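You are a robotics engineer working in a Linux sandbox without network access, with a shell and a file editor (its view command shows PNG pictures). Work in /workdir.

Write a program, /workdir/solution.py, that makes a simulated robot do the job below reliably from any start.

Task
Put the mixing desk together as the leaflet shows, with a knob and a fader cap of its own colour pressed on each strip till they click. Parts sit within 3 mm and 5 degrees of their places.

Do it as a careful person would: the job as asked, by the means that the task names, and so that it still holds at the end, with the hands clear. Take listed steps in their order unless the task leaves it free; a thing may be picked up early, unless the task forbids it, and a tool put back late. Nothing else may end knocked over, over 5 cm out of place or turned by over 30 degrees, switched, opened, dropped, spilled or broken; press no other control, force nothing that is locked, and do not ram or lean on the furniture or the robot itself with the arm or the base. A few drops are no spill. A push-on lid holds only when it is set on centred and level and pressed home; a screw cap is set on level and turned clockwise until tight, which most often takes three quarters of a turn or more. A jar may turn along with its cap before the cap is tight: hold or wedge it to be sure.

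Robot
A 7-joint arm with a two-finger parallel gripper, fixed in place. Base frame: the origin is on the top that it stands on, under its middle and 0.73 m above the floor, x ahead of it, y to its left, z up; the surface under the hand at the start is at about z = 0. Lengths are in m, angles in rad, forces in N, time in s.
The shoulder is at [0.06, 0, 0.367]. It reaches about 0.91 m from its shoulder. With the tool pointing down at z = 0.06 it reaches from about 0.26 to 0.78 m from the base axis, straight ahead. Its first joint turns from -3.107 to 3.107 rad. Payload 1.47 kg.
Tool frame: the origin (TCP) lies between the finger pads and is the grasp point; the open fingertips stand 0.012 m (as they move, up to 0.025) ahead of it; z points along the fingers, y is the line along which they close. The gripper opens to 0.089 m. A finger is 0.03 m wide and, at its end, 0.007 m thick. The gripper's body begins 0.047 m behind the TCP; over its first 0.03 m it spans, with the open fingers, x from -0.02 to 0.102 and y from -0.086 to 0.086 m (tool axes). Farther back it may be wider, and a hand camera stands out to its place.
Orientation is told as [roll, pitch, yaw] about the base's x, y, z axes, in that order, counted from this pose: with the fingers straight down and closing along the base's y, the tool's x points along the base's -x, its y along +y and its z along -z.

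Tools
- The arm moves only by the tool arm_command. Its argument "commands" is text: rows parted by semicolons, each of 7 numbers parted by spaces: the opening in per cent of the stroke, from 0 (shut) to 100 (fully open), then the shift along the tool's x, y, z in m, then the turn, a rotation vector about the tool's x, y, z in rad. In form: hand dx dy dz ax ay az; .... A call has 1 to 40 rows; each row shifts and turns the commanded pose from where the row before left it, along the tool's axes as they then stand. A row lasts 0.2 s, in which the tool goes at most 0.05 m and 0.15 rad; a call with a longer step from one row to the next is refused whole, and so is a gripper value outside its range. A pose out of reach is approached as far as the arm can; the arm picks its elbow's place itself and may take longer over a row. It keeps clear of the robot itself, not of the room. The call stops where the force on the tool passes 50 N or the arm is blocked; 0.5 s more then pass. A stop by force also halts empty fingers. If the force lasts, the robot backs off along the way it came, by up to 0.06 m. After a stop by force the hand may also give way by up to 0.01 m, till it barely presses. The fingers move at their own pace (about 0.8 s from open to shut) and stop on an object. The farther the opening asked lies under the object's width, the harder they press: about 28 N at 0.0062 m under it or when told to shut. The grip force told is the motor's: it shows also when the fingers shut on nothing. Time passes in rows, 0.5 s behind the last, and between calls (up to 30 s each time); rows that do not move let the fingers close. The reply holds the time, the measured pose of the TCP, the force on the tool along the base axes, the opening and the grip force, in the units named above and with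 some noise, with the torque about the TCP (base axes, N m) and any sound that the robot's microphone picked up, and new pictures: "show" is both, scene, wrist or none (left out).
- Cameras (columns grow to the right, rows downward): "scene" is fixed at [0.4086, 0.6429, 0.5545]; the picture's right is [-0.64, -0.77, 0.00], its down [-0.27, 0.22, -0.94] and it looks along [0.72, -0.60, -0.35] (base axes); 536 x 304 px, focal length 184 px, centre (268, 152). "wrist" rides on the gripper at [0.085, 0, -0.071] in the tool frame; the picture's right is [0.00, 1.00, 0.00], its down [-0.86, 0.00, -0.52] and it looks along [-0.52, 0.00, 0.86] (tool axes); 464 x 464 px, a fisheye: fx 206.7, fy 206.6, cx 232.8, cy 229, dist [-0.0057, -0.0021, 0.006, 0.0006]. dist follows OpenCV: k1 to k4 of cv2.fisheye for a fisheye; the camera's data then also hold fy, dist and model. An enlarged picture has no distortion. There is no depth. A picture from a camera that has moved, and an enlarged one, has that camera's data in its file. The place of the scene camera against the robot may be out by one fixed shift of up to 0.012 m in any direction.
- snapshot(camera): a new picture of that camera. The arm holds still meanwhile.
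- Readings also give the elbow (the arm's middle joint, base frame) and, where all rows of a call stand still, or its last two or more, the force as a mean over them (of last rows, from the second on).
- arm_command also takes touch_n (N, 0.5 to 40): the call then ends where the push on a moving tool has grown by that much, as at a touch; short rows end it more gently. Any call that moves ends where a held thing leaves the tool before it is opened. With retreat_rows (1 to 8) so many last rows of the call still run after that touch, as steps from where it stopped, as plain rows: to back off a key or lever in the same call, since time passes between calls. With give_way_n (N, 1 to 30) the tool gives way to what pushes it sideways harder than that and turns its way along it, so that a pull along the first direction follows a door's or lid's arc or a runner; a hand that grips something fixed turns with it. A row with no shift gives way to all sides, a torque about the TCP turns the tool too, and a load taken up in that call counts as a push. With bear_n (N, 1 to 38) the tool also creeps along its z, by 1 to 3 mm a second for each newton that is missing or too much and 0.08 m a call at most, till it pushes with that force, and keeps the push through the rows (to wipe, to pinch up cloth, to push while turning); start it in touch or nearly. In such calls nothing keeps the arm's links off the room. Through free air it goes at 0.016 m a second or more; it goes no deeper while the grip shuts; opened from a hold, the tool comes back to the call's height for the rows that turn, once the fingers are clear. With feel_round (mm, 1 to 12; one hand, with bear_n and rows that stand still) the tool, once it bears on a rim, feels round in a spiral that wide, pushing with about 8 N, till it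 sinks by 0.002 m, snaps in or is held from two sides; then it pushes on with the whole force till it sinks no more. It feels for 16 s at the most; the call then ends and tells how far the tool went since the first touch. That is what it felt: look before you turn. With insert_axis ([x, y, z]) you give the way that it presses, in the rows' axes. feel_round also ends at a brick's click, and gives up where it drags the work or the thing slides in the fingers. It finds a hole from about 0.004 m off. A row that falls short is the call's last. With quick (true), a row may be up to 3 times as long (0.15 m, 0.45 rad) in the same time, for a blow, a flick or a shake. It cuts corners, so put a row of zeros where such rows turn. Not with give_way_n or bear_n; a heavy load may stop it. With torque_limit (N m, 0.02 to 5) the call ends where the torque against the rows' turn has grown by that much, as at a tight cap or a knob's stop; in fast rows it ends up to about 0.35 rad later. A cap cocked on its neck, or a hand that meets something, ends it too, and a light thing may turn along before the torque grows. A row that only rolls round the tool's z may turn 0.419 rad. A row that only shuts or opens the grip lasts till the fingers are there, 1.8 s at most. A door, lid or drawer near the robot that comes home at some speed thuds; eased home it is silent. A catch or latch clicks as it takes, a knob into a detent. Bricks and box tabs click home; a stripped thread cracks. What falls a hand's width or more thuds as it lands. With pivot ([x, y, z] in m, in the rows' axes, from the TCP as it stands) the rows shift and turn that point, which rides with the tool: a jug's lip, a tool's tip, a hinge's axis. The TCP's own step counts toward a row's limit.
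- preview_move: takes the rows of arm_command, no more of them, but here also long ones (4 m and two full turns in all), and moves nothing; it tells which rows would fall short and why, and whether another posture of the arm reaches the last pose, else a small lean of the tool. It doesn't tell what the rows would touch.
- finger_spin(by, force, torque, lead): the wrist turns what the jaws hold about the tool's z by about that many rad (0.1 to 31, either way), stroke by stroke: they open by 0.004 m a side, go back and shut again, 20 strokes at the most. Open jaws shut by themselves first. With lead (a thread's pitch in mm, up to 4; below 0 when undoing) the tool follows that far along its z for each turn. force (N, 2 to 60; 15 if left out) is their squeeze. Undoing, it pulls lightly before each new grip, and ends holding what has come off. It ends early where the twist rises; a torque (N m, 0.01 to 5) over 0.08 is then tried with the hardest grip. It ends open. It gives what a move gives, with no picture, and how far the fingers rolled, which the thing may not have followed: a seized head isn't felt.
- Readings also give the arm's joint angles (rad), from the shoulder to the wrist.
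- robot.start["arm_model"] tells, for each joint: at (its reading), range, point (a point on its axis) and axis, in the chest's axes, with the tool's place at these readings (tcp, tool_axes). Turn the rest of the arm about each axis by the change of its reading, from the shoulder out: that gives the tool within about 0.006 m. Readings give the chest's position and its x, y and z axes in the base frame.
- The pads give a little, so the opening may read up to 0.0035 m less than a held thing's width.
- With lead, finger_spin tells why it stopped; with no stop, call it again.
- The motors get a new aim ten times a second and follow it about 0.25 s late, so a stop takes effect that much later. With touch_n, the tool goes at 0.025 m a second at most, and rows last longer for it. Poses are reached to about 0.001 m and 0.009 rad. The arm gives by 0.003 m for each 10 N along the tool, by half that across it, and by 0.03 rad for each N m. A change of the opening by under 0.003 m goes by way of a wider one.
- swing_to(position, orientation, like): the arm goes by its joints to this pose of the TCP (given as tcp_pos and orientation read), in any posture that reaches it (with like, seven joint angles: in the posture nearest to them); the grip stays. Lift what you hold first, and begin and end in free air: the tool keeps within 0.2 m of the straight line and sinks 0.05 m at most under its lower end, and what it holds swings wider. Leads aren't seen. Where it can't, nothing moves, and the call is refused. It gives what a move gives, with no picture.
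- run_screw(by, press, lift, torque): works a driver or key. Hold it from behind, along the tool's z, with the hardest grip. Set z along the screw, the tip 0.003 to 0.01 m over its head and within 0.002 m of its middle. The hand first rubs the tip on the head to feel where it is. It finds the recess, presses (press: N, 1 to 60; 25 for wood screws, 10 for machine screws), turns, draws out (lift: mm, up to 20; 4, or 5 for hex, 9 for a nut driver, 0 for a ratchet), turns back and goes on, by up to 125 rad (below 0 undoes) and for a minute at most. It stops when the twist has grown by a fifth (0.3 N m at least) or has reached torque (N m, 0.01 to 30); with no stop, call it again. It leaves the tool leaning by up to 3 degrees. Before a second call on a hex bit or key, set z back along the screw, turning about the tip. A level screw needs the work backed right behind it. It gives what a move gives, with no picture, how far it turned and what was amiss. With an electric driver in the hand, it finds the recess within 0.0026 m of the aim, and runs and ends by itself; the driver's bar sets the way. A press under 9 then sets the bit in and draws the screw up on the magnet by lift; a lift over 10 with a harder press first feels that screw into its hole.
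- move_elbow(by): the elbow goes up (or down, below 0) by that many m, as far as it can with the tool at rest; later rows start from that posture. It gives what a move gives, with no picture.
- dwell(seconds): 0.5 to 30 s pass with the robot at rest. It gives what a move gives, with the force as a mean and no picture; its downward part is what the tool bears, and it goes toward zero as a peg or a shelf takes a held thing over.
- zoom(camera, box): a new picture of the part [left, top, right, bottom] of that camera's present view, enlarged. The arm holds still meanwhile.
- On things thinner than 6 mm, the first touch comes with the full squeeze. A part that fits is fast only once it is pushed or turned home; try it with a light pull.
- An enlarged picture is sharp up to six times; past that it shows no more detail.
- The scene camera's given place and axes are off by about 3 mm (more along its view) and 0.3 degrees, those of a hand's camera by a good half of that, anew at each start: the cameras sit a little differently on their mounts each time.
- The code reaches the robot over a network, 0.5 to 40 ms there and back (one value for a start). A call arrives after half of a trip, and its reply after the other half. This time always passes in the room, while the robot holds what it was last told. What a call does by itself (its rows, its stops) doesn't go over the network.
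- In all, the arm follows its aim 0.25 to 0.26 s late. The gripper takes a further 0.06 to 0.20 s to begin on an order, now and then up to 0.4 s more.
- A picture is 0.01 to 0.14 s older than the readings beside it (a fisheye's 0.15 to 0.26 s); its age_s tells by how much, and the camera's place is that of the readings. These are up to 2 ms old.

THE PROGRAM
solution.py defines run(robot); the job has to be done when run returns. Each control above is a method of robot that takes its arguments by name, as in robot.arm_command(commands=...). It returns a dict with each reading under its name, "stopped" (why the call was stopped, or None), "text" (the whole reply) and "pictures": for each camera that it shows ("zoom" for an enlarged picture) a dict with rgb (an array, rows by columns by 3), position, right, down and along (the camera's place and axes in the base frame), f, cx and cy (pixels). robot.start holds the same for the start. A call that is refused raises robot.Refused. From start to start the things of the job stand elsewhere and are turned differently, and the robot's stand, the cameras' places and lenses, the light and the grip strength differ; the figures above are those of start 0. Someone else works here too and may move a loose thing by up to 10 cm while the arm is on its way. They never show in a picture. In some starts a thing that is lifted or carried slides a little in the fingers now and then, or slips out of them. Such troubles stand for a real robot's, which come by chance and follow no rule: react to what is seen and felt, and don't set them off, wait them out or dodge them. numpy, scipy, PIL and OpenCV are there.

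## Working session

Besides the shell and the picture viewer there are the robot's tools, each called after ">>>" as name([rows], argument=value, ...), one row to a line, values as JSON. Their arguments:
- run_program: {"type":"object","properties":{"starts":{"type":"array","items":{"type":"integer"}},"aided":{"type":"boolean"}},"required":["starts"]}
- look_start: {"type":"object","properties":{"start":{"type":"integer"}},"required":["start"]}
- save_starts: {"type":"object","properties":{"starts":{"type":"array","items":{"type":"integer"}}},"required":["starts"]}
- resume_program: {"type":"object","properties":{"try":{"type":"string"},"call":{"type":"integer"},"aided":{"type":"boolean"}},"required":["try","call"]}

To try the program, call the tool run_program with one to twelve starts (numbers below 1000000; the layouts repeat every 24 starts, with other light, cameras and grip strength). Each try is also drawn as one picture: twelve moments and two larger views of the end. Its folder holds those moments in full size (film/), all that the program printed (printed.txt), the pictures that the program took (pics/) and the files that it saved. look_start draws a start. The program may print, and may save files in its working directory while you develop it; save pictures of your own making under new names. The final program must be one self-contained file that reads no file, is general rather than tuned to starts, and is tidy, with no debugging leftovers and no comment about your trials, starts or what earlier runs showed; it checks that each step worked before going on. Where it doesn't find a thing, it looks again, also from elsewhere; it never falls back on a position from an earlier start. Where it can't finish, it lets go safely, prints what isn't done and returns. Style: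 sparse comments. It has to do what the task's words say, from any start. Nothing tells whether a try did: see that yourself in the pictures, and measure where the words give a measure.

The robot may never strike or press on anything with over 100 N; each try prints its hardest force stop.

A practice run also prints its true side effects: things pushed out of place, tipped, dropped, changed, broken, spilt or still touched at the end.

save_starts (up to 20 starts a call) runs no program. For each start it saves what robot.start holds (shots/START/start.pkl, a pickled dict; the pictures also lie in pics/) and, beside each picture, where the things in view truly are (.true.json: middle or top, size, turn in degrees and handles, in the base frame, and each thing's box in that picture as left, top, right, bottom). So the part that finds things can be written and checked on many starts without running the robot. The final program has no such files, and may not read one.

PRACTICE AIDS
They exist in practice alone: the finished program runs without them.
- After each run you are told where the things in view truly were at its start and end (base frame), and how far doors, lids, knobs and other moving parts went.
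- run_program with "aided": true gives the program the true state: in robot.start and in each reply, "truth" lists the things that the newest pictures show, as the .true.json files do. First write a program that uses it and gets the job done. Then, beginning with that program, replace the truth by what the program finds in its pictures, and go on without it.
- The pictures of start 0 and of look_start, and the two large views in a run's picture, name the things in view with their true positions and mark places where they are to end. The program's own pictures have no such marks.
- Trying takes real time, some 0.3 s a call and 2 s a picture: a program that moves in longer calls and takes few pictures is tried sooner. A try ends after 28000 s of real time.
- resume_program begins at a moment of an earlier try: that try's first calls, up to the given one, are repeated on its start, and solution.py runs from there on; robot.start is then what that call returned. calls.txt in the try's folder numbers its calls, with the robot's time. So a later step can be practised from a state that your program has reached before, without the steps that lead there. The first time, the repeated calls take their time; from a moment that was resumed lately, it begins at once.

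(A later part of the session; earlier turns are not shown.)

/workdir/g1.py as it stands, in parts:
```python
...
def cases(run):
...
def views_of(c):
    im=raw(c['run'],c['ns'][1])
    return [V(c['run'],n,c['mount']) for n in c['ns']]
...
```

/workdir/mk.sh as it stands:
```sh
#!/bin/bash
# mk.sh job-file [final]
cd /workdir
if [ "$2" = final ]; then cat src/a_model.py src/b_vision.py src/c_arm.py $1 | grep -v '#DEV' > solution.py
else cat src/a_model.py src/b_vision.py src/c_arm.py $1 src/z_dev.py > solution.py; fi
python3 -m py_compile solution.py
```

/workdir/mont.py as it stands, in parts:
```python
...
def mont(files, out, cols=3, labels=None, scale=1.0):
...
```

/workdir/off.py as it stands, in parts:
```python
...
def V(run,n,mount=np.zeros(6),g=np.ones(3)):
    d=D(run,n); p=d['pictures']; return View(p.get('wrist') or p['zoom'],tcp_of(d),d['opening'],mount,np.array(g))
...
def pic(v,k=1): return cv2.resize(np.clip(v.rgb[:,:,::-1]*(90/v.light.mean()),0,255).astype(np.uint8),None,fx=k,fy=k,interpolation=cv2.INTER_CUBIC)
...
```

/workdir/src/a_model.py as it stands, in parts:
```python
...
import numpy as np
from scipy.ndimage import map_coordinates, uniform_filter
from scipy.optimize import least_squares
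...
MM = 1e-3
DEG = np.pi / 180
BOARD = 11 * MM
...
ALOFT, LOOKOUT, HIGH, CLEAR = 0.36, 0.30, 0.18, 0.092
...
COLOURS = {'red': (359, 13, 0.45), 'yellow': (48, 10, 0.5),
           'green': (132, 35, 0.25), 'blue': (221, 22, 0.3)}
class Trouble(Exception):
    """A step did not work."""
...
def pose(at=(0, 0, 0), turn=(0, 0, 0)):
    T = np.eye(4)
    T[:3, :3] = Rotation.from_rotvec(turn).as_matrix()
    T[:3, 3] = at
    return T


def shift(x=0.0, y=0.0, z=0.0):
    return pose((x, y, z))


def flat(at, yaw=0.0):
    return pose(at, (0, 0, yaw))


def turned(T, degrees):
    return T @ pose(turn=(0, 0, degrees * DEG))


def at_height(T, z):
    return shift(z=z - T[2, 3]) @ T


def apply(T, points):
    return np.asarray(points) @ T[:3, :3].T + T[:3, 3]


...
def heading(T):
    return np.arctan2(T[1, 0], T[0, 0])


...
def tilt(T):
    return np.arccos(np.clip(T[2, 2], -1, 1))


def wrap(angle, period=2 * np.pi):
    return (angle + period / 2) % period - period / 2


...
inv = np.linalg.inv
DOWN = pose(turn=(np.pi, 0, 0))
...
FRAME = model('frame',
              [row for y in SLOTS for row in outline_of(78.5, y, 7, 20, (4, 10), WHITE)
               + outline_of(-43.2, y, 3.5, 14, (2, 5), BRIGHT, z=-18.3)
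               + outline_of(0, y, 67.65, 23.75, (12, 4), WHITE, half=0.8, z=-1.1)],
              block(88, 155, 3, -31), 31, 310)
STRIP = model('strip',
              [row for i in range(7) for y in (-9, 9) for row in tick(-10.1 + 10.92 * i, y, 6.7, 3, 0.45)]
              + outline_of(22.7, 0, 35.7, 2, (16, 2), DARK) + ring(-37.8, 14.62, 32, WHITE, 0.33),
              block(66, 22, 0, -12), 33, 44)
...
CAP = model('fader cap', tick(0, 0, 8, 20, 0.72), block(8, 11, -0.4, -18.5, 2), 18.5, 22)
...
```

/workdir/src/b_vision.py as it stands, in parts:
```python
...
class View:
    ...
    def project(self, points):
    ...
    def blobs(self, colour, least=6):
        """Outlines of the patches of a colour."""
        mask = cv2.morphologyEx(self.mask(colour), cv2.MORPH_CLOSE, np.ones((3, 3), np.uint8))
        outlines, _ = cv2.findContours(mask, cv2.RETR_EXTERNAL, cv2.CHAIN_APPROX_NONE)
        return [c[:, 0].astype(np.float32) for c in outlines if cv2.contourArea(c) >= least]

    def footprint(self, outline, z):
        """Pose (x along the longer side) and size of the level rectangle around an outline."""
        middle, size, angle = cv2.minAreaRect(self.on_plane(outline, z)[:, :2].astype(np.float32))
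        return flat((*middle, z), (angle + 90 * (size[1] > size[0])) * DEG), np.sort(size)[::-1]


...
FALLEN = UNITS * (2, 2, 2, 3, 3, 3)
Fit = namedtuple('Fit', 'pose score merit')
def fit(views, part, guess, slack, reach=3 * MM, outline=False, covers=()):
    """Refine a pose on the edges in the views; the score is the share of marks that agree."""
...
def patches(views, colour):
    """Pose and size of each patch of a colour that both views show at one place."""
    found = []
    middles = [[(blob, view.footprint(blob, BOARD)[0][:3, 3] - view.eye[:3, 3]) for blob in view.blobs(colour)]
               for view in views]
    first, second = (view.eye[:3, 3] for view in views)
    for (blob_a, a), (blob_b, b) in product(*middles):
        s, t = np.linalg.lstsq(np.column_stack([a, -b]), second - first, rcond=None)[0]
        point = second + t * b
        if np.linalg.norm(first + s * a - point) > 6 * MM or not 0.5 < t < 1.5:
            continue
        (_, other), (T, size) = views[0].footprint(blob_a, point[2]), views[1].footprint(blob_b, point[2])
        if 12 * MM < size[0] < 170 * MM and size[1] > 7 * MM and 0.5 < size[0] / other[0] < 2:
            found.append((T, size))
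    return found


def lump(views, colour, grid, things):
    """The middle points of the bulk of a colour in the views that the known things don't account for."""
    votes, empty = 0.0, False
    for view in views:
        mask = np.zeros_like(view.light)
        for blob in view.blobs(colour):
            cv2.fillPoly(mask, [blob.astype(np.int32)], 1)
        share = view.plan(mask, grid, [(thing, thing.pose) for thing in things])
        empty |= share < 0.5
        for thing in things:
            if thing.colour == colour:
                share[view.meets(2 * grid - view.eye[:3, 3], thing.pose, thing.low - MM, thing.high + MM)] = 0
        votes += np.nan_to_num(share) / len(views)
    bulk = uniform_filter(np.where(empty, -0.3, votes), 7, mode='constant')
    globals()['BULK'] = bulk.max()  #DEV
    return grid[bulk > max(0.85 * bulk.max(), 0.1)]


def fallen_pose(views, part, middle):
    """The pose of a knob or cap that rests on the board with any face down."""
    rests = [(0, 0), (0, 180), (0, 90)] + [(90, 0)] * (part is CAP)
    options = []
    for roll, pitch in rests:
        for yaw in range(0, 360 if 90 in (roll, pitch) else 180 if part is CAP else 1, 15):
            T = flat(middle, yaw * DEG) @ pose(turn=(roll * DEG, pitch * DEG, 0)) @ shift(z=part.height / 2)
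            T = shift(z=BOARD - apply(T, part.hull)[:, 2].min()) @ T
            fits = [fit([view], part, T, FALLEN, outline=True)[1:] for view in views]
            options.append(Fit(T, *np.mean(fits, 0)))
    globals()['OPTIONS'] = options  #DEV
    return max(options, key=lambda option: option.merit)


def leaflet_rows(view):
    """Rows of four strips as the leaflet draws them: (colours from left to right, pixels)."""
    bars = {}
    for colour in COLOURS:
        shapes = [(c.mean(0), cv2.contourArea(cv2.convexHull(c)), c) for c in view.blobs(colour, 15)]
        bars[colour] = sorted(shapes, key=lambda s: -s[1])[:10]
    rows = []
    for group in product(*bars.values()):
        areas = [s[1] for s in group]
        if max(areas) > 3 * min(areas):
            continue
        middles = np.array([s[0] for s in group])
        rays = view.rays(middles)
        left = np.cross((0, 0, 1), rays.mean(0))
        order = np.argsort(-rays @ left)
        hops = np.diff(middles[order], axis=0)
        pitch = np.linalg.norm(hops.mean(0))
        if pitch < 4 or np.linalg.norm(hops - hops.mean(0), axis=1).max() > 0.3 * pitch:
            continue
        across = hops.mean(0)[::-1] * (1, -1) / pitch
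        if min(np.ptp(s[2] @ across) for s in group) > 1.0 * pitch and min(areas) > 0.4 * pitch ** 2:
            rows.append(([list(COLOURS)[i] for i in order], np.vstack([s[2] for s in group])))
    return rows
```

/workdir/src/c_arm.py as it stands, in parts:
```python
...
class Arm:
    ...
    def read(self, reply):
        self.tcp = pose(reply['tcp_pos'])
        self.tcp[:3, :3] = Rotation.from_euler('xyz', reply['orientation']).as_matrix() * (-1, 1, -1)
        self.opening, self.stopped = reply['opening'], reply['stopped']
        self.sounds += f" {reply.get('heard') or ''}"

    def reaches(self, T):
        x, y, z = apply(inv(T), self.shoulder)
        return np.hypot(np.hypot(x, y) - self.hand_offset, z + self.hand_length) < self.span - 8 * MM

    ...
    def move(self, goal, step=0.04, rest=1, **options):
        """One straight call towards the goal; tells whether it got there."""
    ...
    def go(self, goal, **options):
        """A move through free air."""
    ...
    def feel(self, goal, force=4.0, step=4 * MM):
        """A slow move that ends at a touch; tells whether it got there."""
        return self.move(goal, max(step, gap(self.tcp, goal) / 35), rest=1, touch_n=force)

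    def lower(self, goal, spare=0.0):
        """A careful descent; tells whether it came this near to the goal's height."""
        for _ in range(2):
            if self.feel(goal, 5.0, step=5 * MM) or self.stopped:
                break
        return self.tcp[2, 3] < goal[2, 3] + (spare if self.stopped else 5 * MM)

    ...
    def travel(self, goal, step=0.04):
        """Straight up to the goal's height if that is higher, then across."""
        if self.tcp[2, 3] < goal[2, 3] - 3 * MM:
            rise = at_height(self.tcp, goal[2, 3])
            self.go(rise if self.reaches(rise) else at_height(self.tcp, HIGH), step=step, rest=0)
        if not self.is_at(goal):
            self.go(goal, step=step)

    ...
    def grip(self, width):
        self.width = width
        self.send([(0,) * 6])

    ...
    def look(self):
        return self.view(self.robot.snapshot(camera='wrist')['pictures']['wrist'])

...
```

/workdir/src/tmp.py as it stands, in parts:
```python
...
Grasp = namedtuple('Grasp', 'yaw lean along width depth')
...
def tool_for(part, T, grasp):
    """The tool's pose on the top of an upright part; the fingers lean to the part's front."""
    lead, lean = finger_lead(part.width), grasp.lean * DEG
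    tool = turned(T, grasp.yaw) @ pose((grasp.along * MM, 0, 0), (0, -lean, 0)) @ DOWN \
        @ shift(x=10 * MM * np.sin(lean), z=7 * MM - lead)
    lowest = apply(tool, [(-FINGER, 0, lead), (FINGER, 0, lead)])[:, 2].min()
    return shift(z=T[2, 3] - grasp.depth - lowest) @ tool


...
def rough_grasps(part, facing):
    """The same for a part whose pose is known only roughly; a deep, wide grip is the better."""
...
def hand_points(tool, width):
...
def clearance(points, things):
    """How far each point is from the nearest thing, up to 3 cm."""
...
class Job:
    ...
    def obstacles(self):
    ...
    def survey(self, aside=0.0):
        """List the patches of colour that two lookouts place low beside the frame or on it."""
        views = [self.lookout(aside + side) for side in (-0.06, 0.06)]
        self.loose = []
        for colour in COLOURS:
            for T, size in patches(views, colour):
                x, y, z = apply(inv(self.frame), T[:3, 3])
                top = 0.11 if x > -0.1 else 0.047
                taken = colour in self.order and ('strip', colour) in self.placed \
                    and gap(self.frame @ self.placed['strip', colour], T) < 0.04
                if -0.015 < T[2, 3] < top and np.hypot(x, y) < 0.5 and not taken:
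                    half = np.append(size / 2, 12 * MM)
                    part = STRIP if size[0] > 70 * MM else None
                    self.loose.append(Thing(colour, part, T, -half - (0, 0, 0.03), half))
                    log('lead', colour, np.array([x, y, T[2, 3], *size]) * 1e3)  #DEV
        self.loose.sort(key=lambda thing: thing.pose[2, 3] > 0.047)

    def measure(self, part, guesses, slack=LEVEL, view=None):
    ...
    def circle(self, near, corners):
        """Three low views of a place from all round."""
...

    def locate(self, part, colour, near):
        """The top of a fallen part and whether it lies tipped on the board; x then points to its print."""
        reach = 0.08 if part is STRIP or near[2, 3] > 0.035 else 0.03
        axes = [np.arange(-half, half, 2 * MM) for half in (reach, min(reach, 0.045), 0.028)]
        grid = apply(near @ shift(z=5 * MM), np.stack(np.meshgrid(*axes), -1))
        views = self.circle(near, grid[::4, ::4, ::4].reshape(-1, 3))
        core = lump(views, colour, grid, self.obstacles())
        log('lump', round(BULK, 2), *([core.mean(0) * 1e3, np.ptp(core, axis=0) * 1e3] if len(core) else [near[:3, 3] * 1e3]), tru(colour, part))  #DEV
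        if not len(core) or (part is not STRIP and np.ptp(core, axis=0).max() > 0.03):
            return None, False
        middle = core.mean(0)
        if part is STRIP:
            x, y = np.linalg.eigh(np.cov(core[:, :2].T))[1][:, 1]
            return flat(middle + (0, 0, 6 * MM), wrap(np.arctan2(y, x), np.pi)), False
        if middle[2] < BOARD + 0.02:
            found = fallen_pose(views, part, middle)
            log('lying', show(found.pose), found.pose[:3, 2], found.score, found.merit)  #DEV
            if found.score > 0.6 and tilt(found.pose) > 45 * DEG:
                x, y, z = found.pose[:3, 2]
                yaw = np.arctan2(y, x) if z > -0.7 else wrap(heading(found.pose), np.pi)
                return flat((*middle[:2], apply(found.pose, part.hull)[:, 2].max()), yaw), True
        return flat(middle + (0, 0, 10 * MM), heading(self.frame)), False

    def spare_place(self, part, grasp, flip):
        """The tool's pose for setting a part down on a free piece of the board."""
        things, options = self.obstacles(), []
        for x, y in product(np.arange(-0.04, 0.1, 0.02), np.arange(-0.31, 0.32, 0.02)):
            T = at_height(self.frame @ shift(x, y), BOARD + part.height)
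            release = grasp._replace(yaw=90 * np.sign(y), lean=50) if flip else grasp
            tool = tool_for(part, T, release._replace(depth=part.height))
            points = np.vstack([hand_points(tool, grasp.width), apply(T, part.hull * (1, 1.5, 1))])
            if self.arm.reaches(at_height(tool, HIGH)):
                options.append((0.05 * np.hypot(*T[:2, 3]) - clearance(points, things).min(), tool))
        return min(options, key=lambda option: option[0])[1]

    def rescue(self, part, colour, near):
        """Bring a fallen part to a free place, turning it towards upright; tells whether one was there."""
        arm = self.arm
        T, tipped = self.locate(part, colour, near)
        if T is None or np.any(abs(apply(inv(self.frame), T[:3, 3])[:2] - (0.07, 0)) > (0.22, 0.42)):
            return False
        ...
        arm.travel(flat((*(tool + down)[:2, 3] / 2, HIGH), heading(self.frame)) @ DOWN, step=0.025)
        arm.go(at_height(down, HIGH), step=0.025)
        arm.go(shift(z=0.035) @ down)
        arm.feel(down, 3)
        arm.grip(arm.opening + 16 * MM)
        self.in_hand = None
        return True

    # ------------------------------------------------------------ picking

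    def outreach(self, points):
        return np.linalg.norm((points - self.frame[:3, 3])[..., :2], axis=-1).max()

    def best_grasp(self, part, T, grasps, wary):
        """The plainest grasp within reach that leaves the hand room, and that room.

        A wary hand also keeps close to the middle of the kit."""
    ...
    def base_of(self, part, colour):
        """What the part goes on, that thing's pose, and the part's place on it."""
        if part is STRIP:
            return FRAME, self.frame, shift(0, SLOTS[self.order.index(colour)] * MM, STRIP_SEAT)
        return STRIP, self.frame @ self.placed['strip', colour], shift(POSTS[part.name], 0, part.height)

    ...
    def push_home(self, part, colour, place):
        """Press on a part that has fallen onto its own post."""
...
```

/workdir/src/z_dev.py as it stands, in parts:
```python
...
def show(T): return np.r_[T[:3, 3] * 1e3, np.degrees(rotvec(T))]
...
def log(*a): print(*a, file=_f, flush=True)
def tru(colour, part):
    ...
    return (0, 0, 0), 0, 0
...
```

```bash
cd /workdir && grep -v '^   #\|^lead\|^cand\|^frame\|^aim\|^felt\|^close\|^gripped\|^grasp\|^placed' runs/028_start2/log.txt | sed 's/np.float64//g; s/TROUBLE //; s/  */ /g; s/Grasp//' | cut -c1-130 | awk 'NR>3' | head -48; grep -n '50 N\|force' runs/028_start2/log.txt | grep -v 'push on' | cut -c1-300 | head -4
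```

```text
staged drop ([0.514, -0.044, 0.062], 89.0, 0)
lump 1.0 [513.74 -42.75 67.33] [118.51 33.98 28. ] ([0.514, -0.044, 0.062], 89.0, 0)
rescue [513.74 -42.75 73.33 0. 0. -0.99] (yaw=0, lean=0, along=0, width=0.068, depth=0.015) False [629.75 66.57 34.6 180. 0.35 0. 
the yellow strip had fallen ([0.631, 0.078, 0.04], 89.0, 34)
lump 1.0 [623.2 83.75 43.33] [110.09 48.15 38. ] ([0.631, 0.078, 0.04], 89.0, 34)
rescue [623.2 83.75 49.33 0. 0. 0.28] (yaw=0, lean=0, along=0, width=0.068, depth=0.015) False [629.53 66.36 34.6 180. 0.43 0. ]
the yellow strip had fallen ([0.637, 0.088, 0.038], 89.0, 70)
lump 0.45 [630.09 105.22 57.22] [135.95 9.58 18. ] ([0.637, 0.097, 0.033], 60.0, 90)
rescue [630.09 105.22 63.22 0. 0. -2.13] (yaw=0, lean=0, along=0, width=0.068, depth=0.015) False [629.61 66.43 34.6 180. 0.38 0. 
the fallen yellow strip did not come away ([0.637, 0.109, 0.033], -92.0, 92)
lump 0.43 [644.75 117.28 53.71] [133.99 13.17 28. ] ([0.637, 0.109, 0.033], 44.0, 90)
rescue [644.75 117.28 59.71 0. 0. -0.05] (yaw=0, lean=0, along=0, width=0.068, depth=0.015) False [629.63 66.46 34.6 180. 0.43 0. 
the fallen yellow strip did not come away ([0.637, 0.122, 0.033], -63.0, 90)
lump 0.64 [685.35 133.65 51.86] [18.02 7.97 6. ] ([0.637, 0.122, 0.033], 35.0, 90)
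rescue [685.35 133.65 57.86 0. 0. -12.3 ] (yaw=0, lean=0, along=0, width=0.068, depth=0.015) False [629.24 66.46 34.6 180. 0.45 0.
the fallen yellow strip did not come away ([0.637, 0.123, 0.033], -89.0, 91)
===== red strip
staged drop ([0.525, -0.073, 0.054], 2.0, 90)
lump 0.28 [552.51 -79.13 70.91] [8. 2.16 4. ] ([0.525, -0.073, 0.054], 2.0, 90)
rescue [552.51 -79.13 76.91 0. 0. 2.74] (yaw=0, lean=0, along=0, width=0.068, depth=0.015) False [489.25 65.87 34.6 180. 0.42 0. ]
the fallen red strip did not come away ([0.525, -0.084, 0.084], -23.0, 93)
lump 0.17 [554.81 -81.83 70.62] [36.02 4.02 8. ] ([0.525, -0.076, 0.054], 0.0, 90)
rescue [554.81 -81.83 76.62 0. 0. -0.63] (yaw=0, lean=0, along=0, width=0.068, depth=0.015) False [489.86 65.67 34.6 180. 0.34 0. 
the fallen red strip did not come away ([0.524, -0.078, 0.056], -34.0, 95)
lump 0.23 [555. -82.67 70.67] [6.01 4.01 4. ] ([0.525, -0.077, 0.054], 0.0, 90)
rescue [555. -82.67 76.67 0. 0. 2.83] (yaw=0, lean=0, along=0, width=0.068, depth=0.015) False [489.59 65.7 34.6 180. 0.4 0. ]
the fallen red strip did not come away ([0.524, -0.08, 0.062], -51.0, 98)
lump 0.24 [549.56 -83.52 71.47] [10.02 4.07 4. ] ([0.526, -0.077, 0.054], 0.0, 90)
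rescue [549.56 -83.52 77.47 0. 0. -3.4 ] (yaw=0, lean=0, along=0, width=0.068, depth=0.015) False [489.22 125.64 34.6 180. 0.39 0.
the fallen red strip did not come away ([0.523, -0.077, 0.061], -33.0, 95)
lump 0.22 [565.41 -83.54 68.9 ] [36.02 2.34 8. ] ([0.527, -0.076, 0.054], 0.0, 90)
rescue [565.41 -83.54 74.9 0. 0. -0.6 ] (yaw=0, lean=0, along=0, width=0.068, depth=0.015) False [490.11 64.8 34.6 180. 0.23 0. ]
the fallen red strip did not come away ([0.527, -0.079, 0.055], -33.0, 95)
===== blue strip
staged drop ([0.522, -0.255, 0.054], -180.0, 90)
lump 0.3 [ 469.65 -237.16 78.36] [ 8.13 18.1 12. ] ([0.522, -0.255, 0.054], -180.0, 90)
rescue [ 469.65 -237.16 84.36 0. 0. -87.49] (yaw=0, lean=0, along=0, width=0.068, depth=0.015) False [490.14 64.58 34.6 180. 0.18 
the fallen blue strip did not come away ([0.532, -0.259, 0.053], 177.0, 89)
lump 0.29 [ 499.04 -247.67 76.42] [61.11 11.53 8. ] ([0.532, -0.259, 0.053], 179.0, 90)
rescue [ 499.04 -247.67 82.42 0. 0. -5.32] (yaw=0, lean=0, along=0, width=0.068, depth=0.015) False [490.2 64.69 34.6 180. 0.37 0.
the fallen blue strip did not come away ([0.531, -0.257, 0.045], 87.0, 89)
lump 0.33 [ 528.65 -249.7 65.7 ] [115.95 6.05 4. ] ([0.531, -0.257, 0.045], 89.0, 89)
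rescue [ 528.65 -249.7 71.7 0. 0. -1.2 ] (yaw=0, lean=0, along=0, width=0.068, depth=0.015) False [489.64 64.65 34.6 180. 0.41 0. 
the fallen blue strip did not come away ([0.531, -0.254, 0.046], -78.0, 92)
lump 0.33 [ 537.83 -247.02 65.53] [102. 4.16 4. ] ([0.531, -0.255, 0.045], 90.0, 89)
rescue [ 537.83 -247.02 71.53 0. 0. -0.03] (yaw=0, lean=0, along=0, width=0.068, depth=0.015) False [489.9 64.74 34.6 180. 0.4 0. 
the fallen blue strip did not come away ([0.531, -0.254, 0.046], -80.0, 93)
lump 0.39 [ 527.44 -246.77 65.36] [82. 4.11 4. ] ([0.531, -0.255, 0.045], 90.0, 89)
122:   #71 arm_command [628.8  66.6  67.6] [  -0.23   -0.29 -179.51] F [-0.2, 0.0, -0.1] T [-0.04, -0.02, 0.0] op 0.0439 J [-0.23  0.79  0.38  1.77 -0.43  0.68  0.38] {'touch_n': 3} stopped in row 3: the force on the tool changed by as much as was asked; the commanded pose now lies on the ro 
191:   #111 arm_command [629.1  65.3  69.9] [   0.23    0.11 -179.62] F [-1.2, 0.9, -0.9] T [0.02, -0.01, -0.03] op 0.0467 J [-0.08  0.74  0.21  1.78 -0.24  0.64  0.27] {'touch_n': 3} stopped in row 2: the force on the tool changed by as much as was asked; the commanded pose now lies on the ro 
257:   #147 arm_command [629.5 105.6  70.1] [ -0.11   0.11 177.67] F [-0.9, 0.3, -0.2] T [0.03, 0.0, 0.02] op 0.0331 J [-0.01  0.76  0.21  1.76 -0.24  0.65  0.38] {'touch_n': 4.0} stopped in row 2: the force on the tool changed by as much as was asked; the commanded pose now lies on the ro 
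321:   #182 arm_command [645.3 117.9  67.2] [  -0.11    0.   -179.68] F [0.8, -0.2, 1.0] T [-0.02, 0.08, 0.03] op 0.033 J [-0.    0.82  0.23  1.66 -0.26  0.69  0.35] {'touch_n': 4.0} stopped in row 2: the force on the tool changed by as much as was asked; the commanded pose now lies on the ro 
```

```bash
cd /workdir && grep -n 'lump\|DROP' runs/028_start5/log.txt | tail -5 | cut -c1-200; grep  'lump' runs/028_start6/log.txt | tail -5 | cut -c1-200; n=$(grep -n 'rescue \[ 513.06' runs/028_start5/log.txt | cut -d: -f1); head -$n runs/028_start5/log.txt | grep '^lead' | tail -12; tail -32 runs/028_start6/log.txt | head -0; n=$(grep -n 'did not come away' runs/028_start6/log.txt | tail -1 | cut -d: -f1); sed -n "$((n-9)),${n}p" runs/028_start6/log.txt | sed 's/np.float64//g; s/  */ /g; s/J \[[^]]*\]//; s/arm_command//; s/the commanded pose.*//' | cut -c1-200
cat > g4.py <<'EOF'
from g1 import *
cs=cases('028_start2'); cs6=cases('028_start6')
sel=[cs[5],cs[10],cs[12],cs6[0],cs6[14],cs6[-5]]
ims=[]
for c in sel:
    print(c['colour'],c['part'].name,c['truth'],c['tilt'])
    for v in views_of(c):
        im=pic(v); cv2.polylines(im,[b.astype(np.int32) for b in v.blobs(c['colour'])],True,(255,0,255),1)
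        cv2.circle(im,tuple(v.project(c['truth']).astype(int)),4,(255,255,0),-1); ims.append(im)
mont(ims,'v/a.png',6,scale=0.62)
EOF
python3 g4.py
```

```text
1940:lump 0.97 [ 488.68 -376.85   18.26] [4.36 8.08 8.  ] ([0.489, -0.375, 0.02], -90.0, 180)
1999:lump 1.0 [492.6   92.82  20.3 ] [10.62  7.13 10.  ] ([0.492, 0.094, 0.019], 0.0, 90)
2114:lump 0.56 [ 582.01 -107.85   65.54] [6.01 4.01 8.  ] ([0.582, -0.111, 0.065], 91.0, 0)
2237:lump 1.0 [678.65 -58.3   19.89] [ 9.61 10.33 10.  ] ([0.679, -0.058, 0.02], 50.0, 180)
2293:lump 1.0 [491.99  94.15  19.37] [11.98  4.61 12.  ] ([0.492, 0.095, 0.019], 180.0, 90)
lump 0.26 [535.47 380.26  66.45] [77.95 16.41  6.  ] ([0.537, 0.382, 0.065], 93.0, 0)
lump 0.0 [479.49 328.58  30.92] ([0.537, 0.382, 0.065], 93.0, 0)
lump 0.26 [530.7  379.82  67.21] [79.96 16.41 10.  ] ([0.537, 0.382, 0.065], 93.0, 0)
lump 0.05 [481.72 323.29  38.13] ([0.537, 0.382, 0.065], 93.0, 0)
lump 0.26 [525.77 379.64  65.73] [79.95 16.42 10.  ] ([0.537, 0.382, 0.065], 93.0, 0)
lead blue [ -15.75 -174.06   71.93  137.8    53.43]
lead blue [132.99 148.3   26.76  25.5   16.4 ]
lead blue [132.08 -88.94  25.61  28.03  21.32]
lead red [133.84 210.12  23.42  25.44  16.93]
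lead red [ 132.98 -274.8    10.66   22.09   17.48]
lead yellow [109.68 269.7   52.33 133.08  16.31]
lead yellow [ 133.15 -211.51   13.02   21.51   18.36]
lead green [133.49  91.14  24.29  22.86  17.23]
lead green [ 132.52 -146.89   25.87   28.45   20.56]
lead blue [ -15.01 -173.07   72.68  136.59   54.12]
lead blue [133.32 150.42  22.91  25.86  17.73]
lead blue [132.44 -88.38  23.95  26.92  21.61]
 #1306  [451.7 392.4 180. ] [ 0.11 0.06 -65.03] F [-0.9, -0.1, 0.9] T [0.03, 0.01, 0.01] op 0.0885  
 #1307  [484.7 323.9 180.8] [ -0.17 -0.11 -179.68] F [0.3, 0.4, -0.3] T [-0.02, 0.0, -0.04] op 0.0885  
lump 0.21 [465.61 359.97 71.03] [2.01 2.01 6. ] ([0.537, 0.382, 0.065], 93.0, 0)
grasp ((-11.8), Grasp(yaw=-75, lean=0, along=0, width=0.046, depth=0.015), (0.006751589467169975))
rescue [465.61 359.97 81.03 0. 0. 0.05] Grasp(yaw=-75, lean=0, along=0, width=0.046, depth=0.015) False [ 520.78 73.32 36.2 142.85 -109.52 -0. ]
 #1308  [465.9 360.2 179.3] [ 0. -0.11 104.97] F [-0.2, -0.1, -0.1] T [0.0, 0.03, 0.01] op 0.0457  
 #1309  [465.2 359. 110.8] [ 0. 0.29 105.02] F [-0.7, -0.2, -0.1] T [0.01, 0.0, 0.0] op 0.0457  {'touch_n': 5.0} 
 #1310  [467.1 360.8 88.9] [ 0. 0.29 105.02] F [-0.3, 0.3, 0.6] T [0.02, 0.03, 0.0] op 0.0457  {'touch_n': 5.0} 
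 #1311  [466.8 361.1 88.8] [ 0.11 -0.23 104.97] F [-0.1, 0.2, -0.2] T [0.0, 0.0, -0.03] op 0.0  
TROUBLE the fallen green fader cap did not come away ([0.537, 0.382, 0.065], 93.0, 0)
red strip [ 0.53 -0.07  0.05] 90
blue strip [ 0.52 -0.26  0.05] 90
blue strip [ 0.53 -0.26  0.04] 89
red strip [0.46 0.46 0.06] 34
green knob [0.48 0.33 0.03] 90
green fader cap [0.54 0.38 0.07] 0
```

View /workdir/v/a.png

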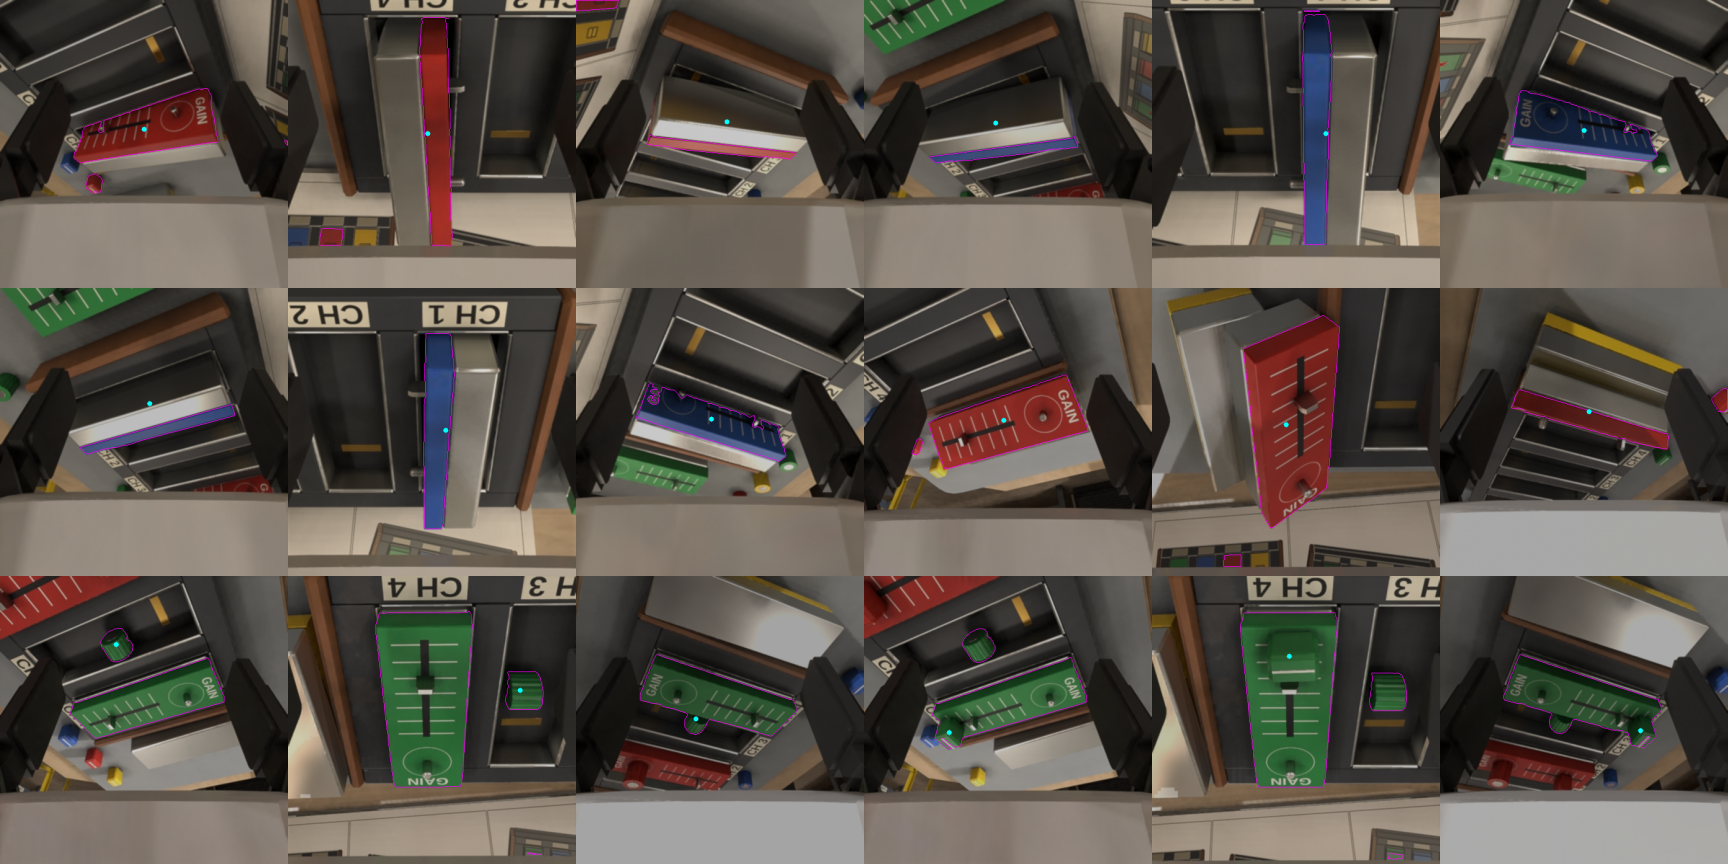

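```bash
cd /workdir && python3 - <<'EOF'
def sub(path, old, new, n=1):
    s=open(path).read()
    assert s.count(old)==n, (path, old, s.count(old))
    open(path,'w').write(s.replace(old,new))
B='src/b_vision.py'
s=open(B).read()
a=s.index("def fallen_pose("); b=s.index("def leaflet_rows(")
s=s[:a]+'''def rests(part, core):
    """The poses in which a fallen part may lie, if these points are the core of its colour."""
    middle = core.mean(0)
    if part is STRIP:
        x, y = np.linalg.eigh(np.cov(core[:, :2].T))[1][:, 1]
        return [flat(middle, np.arctan2(y, x) + end) @ pose(turn=(roll * DEG, 0, 0))
                @ shift(along * MM, int(roll / 90) * -18 * MM, 6 * MM)
                for end, roll, along in product((0, np.pi), (0, -20, 20, -40, 40, -90, 90), (-5, 0, 5))]
    poses = [flat(middle, yaw * DEG) @ pose(turn=np.multiply(tip, DEG)) @ shift(z=part.height / 2)
             for tip in [(0, 0, 0), (0, 180, 0), (0, 90, 0)] + [(90, 0, 0)] * (part is CAP)
             for yaw in range(0, 360 if 90 in tip else 180 if part is CAP else 1, 15)]
    return [shift(z=BOARD - apply(T, part.hull)[:, 2].min()) @ T for T in poses]


def fallen_pose(views, part, core):
    """The rest that fits best when each view is free to adjust it a little."""
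    options = [Fit(T, *np.mean([fit([view], part, T, FALLEN, outline=True)[1:] for view in views], 0))
               for T in rests(part, core)]
    globals()['OPTIONS'] = options  #DEV
    return max(options, key=lambda option: option.merit)


'''+s[b:]
open(B,'w').write(s)
sub(B,"def lump(views, colour, grid, things):","def lump(views, part, colour, grid, things):")
sub(B,"    return grid[bulk > max(0.85 * bulk.max(), 0.1)]","""    if bulk.max() < 0.15:
        return None
    regions, _ = label(bulk > bulk.max() * (0.3 if part is STRIP else 0.9))
    return grid[regions == regions.flat[bulk.argmax()]]""")
sub('src/a_model.py',"import map_coordinates","import label, map_coordinates")
EOF
cat > g2.py <<'EOF'
from g1 import *
Thing = namedtuple('Thing', 'colour part pose low high')
import sys, off
from multiprocessing import Pool
def one(c):
    vs=views_of(c)
    im=vs[1].picture['rgb'].reshape(-1,3).astype(float); sat=np.ptp(im,axis=1)/(im.max(1)+1); grey=np.median(im[(sat<0.3)&(im.max(1)>50)],0)
    vs=[V(c['run'],n,c['mount'],grey.mean()/grey) for n in c['ns']]
    fr=[l for l in open(f"runs/{c['run']}/log.txt") if l.startswith('frame')][0]
    v=[float(x) for x in re.findall(r'-?\d+\.?\d*',fr)]; frame=flat(np.array(v[:3])*MM,v[5]*DEG)
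    things=[Thing(k,p,T,p.low,p.high) for k,p,T in c['placed']]+[Thing(None,FRAME,frame,FRAME.low,FRAME.high)]
    near=pose(c['truth']+(0.004,0.003,0.01))
    axes=[np.arange(-h,h,2*MM) for h in (0.08,0.045,0.028)]
    grid=apply(near,np.stack(np.meshgrid(*axes),-1))
    core=lump(vs,c['part'],c['colour'],grid,things)
    s=f"{c['run'][-2:]} {c['colour']} {c['part'].name} tilt {c['tilt']} bulk {off.BULK:.2f}"
    if core is None: return s
    s+=f" err {((core.mean(0)-c['truth'])*1e3).round()} ptp {(np.ptp(core,axis=0)*1e3).round()}"
    if c['part'] is STRIP:
        t=time.time(); f=fallen_pose(vs,c['part'],core)
        other=max(o.merit for o in off.OPTIONS if o.pose[:3,2]@f.pose[:3,2]<0.8)
        g=fit(vs,STRIP,f.pose,FALLEN*2,reach=5*MM,outline=True)
        s+=f" | up {f.pose[:3,2].round(1)} x {f.pose[0,0]:.0f} score {f.score:.2f} merit {f.merit:.0f}/{other:.0f} e {((apply(f.pose,(0,0,-0.012))-c['truth'])*1e3).round()} | tilt {tilt(g.pose)/DEG:.0f} {g.score:.2f} e {((apply(g.pose,(0,0,-0.012))-c['truth'])*1e3).round()}"
    return s
cs=[c for c in sum([cases(r) for r in sys.argv[2:]],[]) if (c['part'] is STRIP)==(sys.argv[1]=='s')]
seen=[]; 
for c in cs:
    if not any(d['colour']==c['colour'] and d['run']==c['run'] and np.linalg.norm(d['truth']-c['truth'])<0.008 for d in seen): seen.append(c)
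for c in seen: print(one(c),flush=True)
EOF
nproc; python3 g2.py s 028_start2 028_start5 028_start6
```

```text
2
t2 yellow strip tilt 0 bulk 1.00 err [-4.  2.  5.] ptp [132.  46.  52.] | up [0. 0. 1.] x 1 score 0.80 merit 193/9 e [ 1.  2. -1.] | tilt 0 0.70 e [0. 1. 1.]
t2 yellow strip tilt 34 bulk 1.00 err [-0.  6.  3.] ptp [132.  60.  42.] | up [-0.   0.6  0.8] x 1 score 0.84 merit 193/50 e [-0.  2. -2.] | tilt 33 0.78 e [0. 1. 1.]
t2 yellow strip tilt 90 bulk 0.43 err [ 9.  8. 22.] ptp [144.  16.  24.] | up [0. 1. 0.] x 1 score 0.70 merit 115/74 e [4. 2. 4.] | tilt 89 0.65 e [1. 1. 2.]
t2 yellow strip tilt 90 bulk 0.47 err [10.  8. 21.] ptp [144.  20.  28.] | up [0. 1. 0.] x 1 score 0.53 merit 63/52 e [10.  2.  3.] | tilt 94 0.40 e [13. -1.  2.]
t2 yellow strip tilt 90 bulk 0.57 err [ 8.  9. 20.] ptp [126.  20.  20.] | up [-0.  1.  0.] x -1 score 0.57 merit 75/60 e [3. 3. 2.] | tilt 87 0.42 e [-1.  2.  1.]
t2 red strip tilt 90 bulk 0.12
t2 blue strip tilt 90 bulk 0.32 err [-10.  12.  21.] ptp [126.  30.  26.] | up [0.1 1.  0. ] x -1 score 0.42 merit 6/-2 e [-5.  6.  3.] | tilt 90 0.17 e [-2.  4.  2.]
t2 blue strip tilt 90 bulk 0.33 err [-2. 10. 21.] ptp [126.  20.  26.] | up [0. 1. 0.] x 1 score 0.49 merit 37/18 e [-2.  4.  3.] | tilt 89 0.42 e [1. 1. 2.]
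t2 blue strip tilt 89 bulk 0.39 err [ 2.  8. 21.] ptp [124.  14.  10.] | up [0. 1. 0.] x 1 score 0.58 merit 79/49 e [2. 2. 3.] | tilt 88 0.49 e [1. 1. 1.]
t2 green strip tilt 90 bulk 0.29 err [-1.  9. 21.] ptp [126.  14.  26.] | up [-0.  1.  0.] x 1 score 0.50 merit 37/4 e [-1.  3.  3.] | tilt 90 0.41 e [ 1. -0.  2.]
t2 green strip tilt 89 bulk 0.41 err [ 1.  9. 20.] ptp [124.  16.  24.] | up [-0.  1.  0.] x 1 score 0.48 merit 33/14 e [1. 3. 2.] | tilt 89 0.44 e [1. 1. 2.]
t2 green strip tilt 89 bulk 0.31 err [ 1.  8. 21.] ptp [126.  10.  10.] | up [-0.  1.  0.] x 1 score 0.59 merit 80/49 e [1. 2. 3.] | tilt 88 0.46 e [ 1.  0. -0.]
t2 yellow strip tilt 90 bulk 0.65 err [ 6. 10. 20.] ptp [126.  28.  18.] | up [-0.1  1.   0. ] x 1 score 0.58 merit 89/70 e [2. 3. 2.] | tilt 89 0.65 e [0. 1. 1.]
t2 yellow strip tilt 90 bulk 0.65 err [21. 14. 18.] ptp [88. 24. 22.] | up [-0.2  1.   0. ] x -1 score 0.40 merit 30/-26 e [22.  8.  0.] | tilt 89 0.36 e [24.  5.  1.]
t2 yellow strip tilt 90 bulk 0.57 err [18. 18. 15.] ptp [76. 34. 34.] | up [-0.1  1.   0. ] x -1 score 0.24 merit 5/-58 e [13. 12. -3.] | tilt 88 0.13 e [13. 10. -2.]
t2 yellow strip tilt 90 bulk 0.42 err [18. 15. 18.] ptp [76. 30. 30.] | up [0.1 1.  0. ] x -1 score 0.18 merit -12/-48 e [23.  8. -0.] | tilt 89 0.19 e [21. 10. -4.]
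t5 yellow strip tilt 0 bulk 1.00 err [-6. -1.  4.] ptp [132.  48.  42.] | up [0. 0. 1.] x 1 score 0.83 merit 215/-18 e [-1. -1. -2.] | tilt 1 0.55 e [-0. -1.  1.]
t5 yellow strip tilt 0 bulk 1.00 err [-0.  0.  4.] ptp [136.  56.  42.] | up [0. 0. 1.] x 1 score 0.85 merit 222/-11 e [-0.  0. -2.] | tilt 1 0.55 e [-0. -0.  1.]
t5 yellow strip tilt 35 bulk 1.00 err [4. 4. 2.] ptp [132.  58.  44.] | up [0.  0.6 0.8] x 1 score 0.85 merit 198/48 e [-1.  0. -2.] | tilt 35 0.82 e [ 1. -1.  1.]
t5 blue strip tilt 1 bulk 1.00 err [-1. -0.  4.] ptp [134.  52.  42.] | up [0. 0. 1.] x 1 score 0.93 merit 259/12 e [-1. -0. -2.] | tilt 3 0.67 e [ 0. -0.  0.]
t5 green strip tilt 0 bulk 1.00 err [ 0. -1.  5.] ptp [134.  46.  52.] | up [0. 0. 1.] x 1 score 0.78 merit 193/-24 e [ 0. -1. -1.] | tilt 2 0.59 e [ 0. -1.  1.]
t5 yellow strip tilt 89 bulk 0.39 err [16.  7. 22.] ptp [142.  24.  28.] | up [-0.1  1.   0. ] x 1 score 0.61 merit 88/66 e [11.  1.  4.] | tilt 92 0.38 e [13. -1.  1.]
t5 yellow strip tilt 89 bulk 0.49 err [15.  9. 20.] ptp [122.  24.  20.] | up [-0.1  1.   0. ] x -1 score 0.58 merit 75/57 e [15.  3.  2.] | tilt 87 0.47 e [14.  1.  2.]
t5 yellow strip tilt 89 bulk 0.67 err [31. 20. 16.] ptp [64. 30. 36.] | up [-0.3  1.   0. ] x -1 score 0.15 merit -32/-38 e [38. 16. -2.] | tilt 92 0.16 e [38. 16. -3.]
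t6 red strip tilt 34 bulk 0.96 err [ 0. -4.  4.] ptp [132.  36.  32.] | up [ 0.  -0.6  0.8] x 1 score 0.79 merit 197/8 e [ 0. -0. -0.] | tilt 34 0.80 e [ 0. -1.  1.]
t6 blue strip tilt 154 bulk -0.06
t6 green strip tilt 2 bulk 1.00 err [ 0. -1.  5.] ptp [134.  46.  42.] | up [0. 0. 1.] x 1 score 0.80 merit 202/-3 e [ 0. -1. -1.] | tilt 3 0.65 e [ 1. -1.  1.]
```

```bash
cd /workdir && python3 - <<'EOF'
def sub(path, old, new, n=1):
    s=open(path).read()
    assert s.count(old)==n, (path, old, s.count(old))
    open(path,'w').write(s.replace(old,new))
B='src/b_vision.py'; D='src/d_job.py'
sub(B,"bulk.max() < 0.15","bulk.max() < 0.08")
sub(B,'''        if np.linalg.norm(first + s * a - point) > 6 * MM or not 0.5 < t < 1.5:
            continue
        (_, other), (T, size) = views[0].footprint(blob_a, point[2]), views[1].footprint(blob_b, point[2])
''','''        if np.linalg.norm(first + s * a - point) > 6 * MM or not 0.5 < t < 1.5 or point[2] < -0.015:
            continue
        z = max(point[2], BOARD + 8 * MM)
        (_, other), (T, size) = views[0].footprint(blob_a, z), views[1].footprint(blob_b, z)
''')
sub(B,'''"""Pose and size of each patch of a colour that both views show at one place."""''','''"""Pose and size of each patch of a colour that both views show at one place above the table."""''')
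sub(D,'''    tool = turned(T, grasp.yaw) @ pose((grasp.along * MM, 0, 0), (0, -lean, 0)) @ DOWN \\
''','''    tool = turned(pose(), grasp.yaw) @ pose((grasp.along * MM, 0, 0), (0, -lean, 0)) @ DOWN \\
''')
sub(D,"    return shift(z=T[2, 3] - grasp.depth - lowest) @ tool","    return T @ shift(z=-grasp.depth - lowest) @ tool")
sub(D,'''        self.loose = []
        for colour in COLOURS:
            for T, size in patches(views, colour):''','''        strips, self.loose = [thing for thing in self.loose if thing.part is STRIP], []
        for colour in COLOURS:
            for T, size in patches(views, colour):''')
sub(D,'''                if -0.015 < T[2, 3] < top and np.hypot(x, y) < 0.5 and not taken:
                    half = np.append(size / 2, 12 * MM)
''','''                if T[2, 3] < top and np.hypot(x, y) < 0.5 and not taken:
                    half = np.maximum(np.append(size / 2, 0), 12 * MM)
''')
sub(D,'''        self.loose.sort(key=lambda thing: thing.pose[2, 3] > 0.047)
''','''        seen = [thing.colour for thing in self.loose if thing.part is STRIP]
        self.loose += [thing for thing in strips if thing.colour not in seen]
        self.loose.sort(key=lambda thing: thing.pose[2, 3] > 0.047)
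''')
s=open(D).read()
a=s.index("    def locate(self"); b=s.index("    # ------------------------------------------------------------ picking")
s=s[:a]+'''    def locate(self, part, colour, near):
        """A pose on top of a fallen part to grip it by, and the way that its print faces from there."""
        reach = 0.08 if part is STRIP or near[2, 3] > 0.035 else 0.03
        axes = [np.arange(-half, half, 2 * MM) for half in (reach, min(reach, 0.045), 0.03)]
        grid = apply(near @ shift(z=5 * MM), np.stack(np.meshgrid(*axes), -1))
        views = self.circle(near, grid[::4, ::4, ::4].reshape(-1, 3))
        core = lump(views, part, colour, grid, self.obstacles())
        log('lump', round(BULK, 2), *([core.mean(0) * 1e3, np.ptp(core, axis=0) * 1e3] if core is not None else [near[:3, 3] * 1e3]), tru(colour, part))  #DEV
        if core is None or (np.ptp(core, axis=0).max() > 0.045) != (part is STRIP):
            return None, None
        if part is not STRIP and core[:, 2].mean() > BOARD + 0.02:
            return flat(core.mean(0) + (0, 0, 10 * MM), heading(self.frame)), (0, 0, 1)
        T = fallen_pose(views, part, core)
        if part is STRIP and tilt(T) < 60 * DEG:
            return turned(T, 180 * (T[0, 0] < 0)), (0, 0, 1)
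        x, y, z = T[:3, 2]
        yaw = wrap(heading(T), np.pi) if part is STRIP or abs(z) > 0.7 else np.arctan2(y, x)
        top = at_height(flat(apply(T, (0, 0, -part.height / 2)), yaw), apply(T, part.hull)[:, 2].max())
        return top, T[:3, 2] @ top[:3, :3]

    def plan_rescue(self, part, T, facing):
        """A grasp, and the turns with it that would tip the part towards upright."""
        if part is not STRIP and facing[2] < 0.7 and abs(heading(T)) < 110 * DEG:
            grasp = Grasp(0, -20, 5, 0.04, T[2, 3] - BOARD - 4 * MM)
            tool = tool_for(part, T, grasp)
            if self.arm.reaches(at_height(tool, HIGH)) \\
                    and clearance(hand_points(tool, grasp.width), self.obstacles()).min() > 3 * MM:
                return grasp, [turned(pose(), yaw) @ pose(turn=(0, -70 * DEG, 0)) for yaw in (-90, 90)]
        grasp, _ = self.best_grasp(part, T, rough_grasps(part, heading(T)), False)
        return grasp, [pose(turn=(50 * DEG * facing[1], 0, 0))] * (part is STRIP and facing[2] < 0.7)

    def spare_place(self, part, grasp, tips):
        """The tool's pose for setting a part down on a free piece of the board, tipped if there is room."""
        hand = tool_for(part, pose(), grasp)
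        wrist = apply(hand, list(product((-0.05, 0.1), (-0.06, 0, 0.06), (-0.1, -0.15))))
        hull = np.vstack([hand_points(hand, grasp.width), wrist])
        ground = np.array(list(product(np.linspace(-1, 1, 9), (-1, 0, 1), [0]))) * (part.high + 0.015)
        things, options = self.obstacles(), []
        for x, y in product(np.arange(-0.04, 0.1, 0.02), np.arange(-0.33, 0.34, 0.015)):
            spot = at_height(self.frame @ shift(x, y), BOARD + 5 * MM)
            for gain, tip in [(0, pose())] + [(0.025, tip) for tip in tips]:
                T = spot @ shift(z=part.height - 22 * MM - apply(tip, hull)[:, 2].min()) @ tip
                points = np.vstack([apply(T, hull), apply(spot, ground)])
                room = min(clearance(points, things).min(), 0.38 - abs(apply(inv(self.frame), points)[:, 1]).max())
                if self.arm.reaches(at_height(T @ hand, HIGH)):
                    options.append((room + gain - 0.02 * np.hypot(*T[:2, 3]), T @ hand))
        log('spare', max(option[0] for option in options))  #DEV
        return max(options, key=lambda option: option[0])[1]

    def rescue(self, part, colour, near):
        """Bring a fallen part to a free place, turning it towards upright; tells whether one was there."""
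        arm = self.arm
        T, facing = self.locate(part, colour, near)
        if T is None or np.any(abs(apply(inv(self.frame), T[:3, 3])[:2] - (0.07, 0)) > (0.22, 0.42)):
            return False
        _, at, offset = self.base_of(part, colour)
        if part is not STRIP and np.hypot(*(T - at @ offset)[:2, 3]) < 4 * MM:
            self.push_home(part, colour, at @ offset)
            return True
        grasp, tips = self.plan_rescue(part, T, facing)
        above, tool = (tool_for(part, T @ shift(z=z), grasp) for z in (0.025, -2 * MM))
        down = self.spare_place(part, grasp, tips)
        log('rescue', show(T), np.array(facing), grasp, len(tips), show(down))  #DEV
        arm.width = grasp.width
        arm.travel(at_height(above, HIGH))
        if not (arm.lower(above) and arm.lower(tool, spare=12 * MM)):
            raise Trouble(f'the hand met something on its way to the fallen {colour} {part.name}')
        if arm.stopped:
            arm.move(shift(z=1.5 * MM) @ arm.tcp)
        arm.grip(0)
        self.in_hand = (arm.tcp, grasp.width)
        if arm.opening > part.width / 2:
            arm.feel(shift(z=0.03) @ arm.tcp, 7)
        if arm.opening < part.width / 2 or arm.stopped:
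            raise Trouble(f'the fallen {colour} {part.name} did not come away')
        arm.travel(flat((*(tool + down)[:2, 3] / 2, HIGH - 0.03), heading(self.frame)) @ DOWN, step=0.025)
        arm.go(at_height(down, HIGH - 0.03), step=0.025)
        arm.go(shift(z=0.045) @ down)
        arm.feel(shift(z=-0.015) @ down, 3)
        arm.grip(arm.opening + 14 * MM)
        self.in_hand = None
        arm.move(arm.tcp @ shift(z=-0.04), step=0.01)
        return True

'''+s[b:]
open(D,'w').write(s)
sub(B,'''    options = [Fit(T, *np.mean([fit([view], part, T, FALLEN, outline=True)[1:] for view in views], 0))
               for T in rests(part, core)]
    globals()['OPTIONS'] = options  #DEV
    return max(options, key=lambda option: option.merit)
''','''    return max(rests(part, core),
               key=lambda T: sum(fit([view], part, T, FALLEN, outline=True).merit for view in views))
''')
EOF
cat > src/x6.py <<'EOF'

# staged drops: chosen parts are let go once, at rest, at a random share of their carry
LIMIT = 1500
DROP = {'strip': 2, 'knob': 1, 'fader cap': 1}
def STAGE(job):
    rng = np.random.default_rng(int(abs(job.frame[0, 3]) * 1e7) % 100000)
    todo = {(name, c) for name, n in DROP.items() for c in rng.permutation(list(COLOURS))[:n]}
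    put = job.put
    def dropping(part, colour, held):
        arm = job.arm
        if (part.name, colour) in todo:
            todo.discard((part.name, colour))
            _, at, offset = job.base_of(part, colour)
            goal = at_height(at @ offset, CLEAR + part.height) @ inv(held)
            k = rng.uniform(0.25, 1)
            goal = pose((arm.tcp - goal)[:3, 3] * (1 - k) * (1, 1, 0)) @ goal
            arm.travel(goal, step=0.025)
            arm.grip(arm.opening + 0.008)
            arm.look()
            c, yaw, tl = tru(colour, part)
            print('DROP', colour, part.name, round(k, 2), np.round((np.array(c) - job.frame[:3, 3] * (1, 1, 0)) * 1e3), yaw, tl)
            raise Trouble('staged drop')
        return put(part, colour, held)
    job.put = dropping
EOF
cat src/d_job.py src/x6.py > src/tmp.py && ./mk.sh src/tmp.py
cat > lg.sh <<'EOF'
#!/bin/bash
grep -v '^   #\|^lead\|^cand\|^frame\|^aim\|^felt\|^close\|^gripped\|^grasp\|^placed\|^mount\|^leaflet' runs/$1/log.txt | sed 's/np.float64//g; s/TROUBLE //; s/  */ /g; s/Grasp//; s/the hand met something on its way to/MET/; s/[a-z]*=//g; s/\(\.[0-9][0-9][0-9]\)[0-9]*/\1/g' | cut -c1-${2:-160}
EOF
chmod +x lg.sh
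```

```text
(no output)
```

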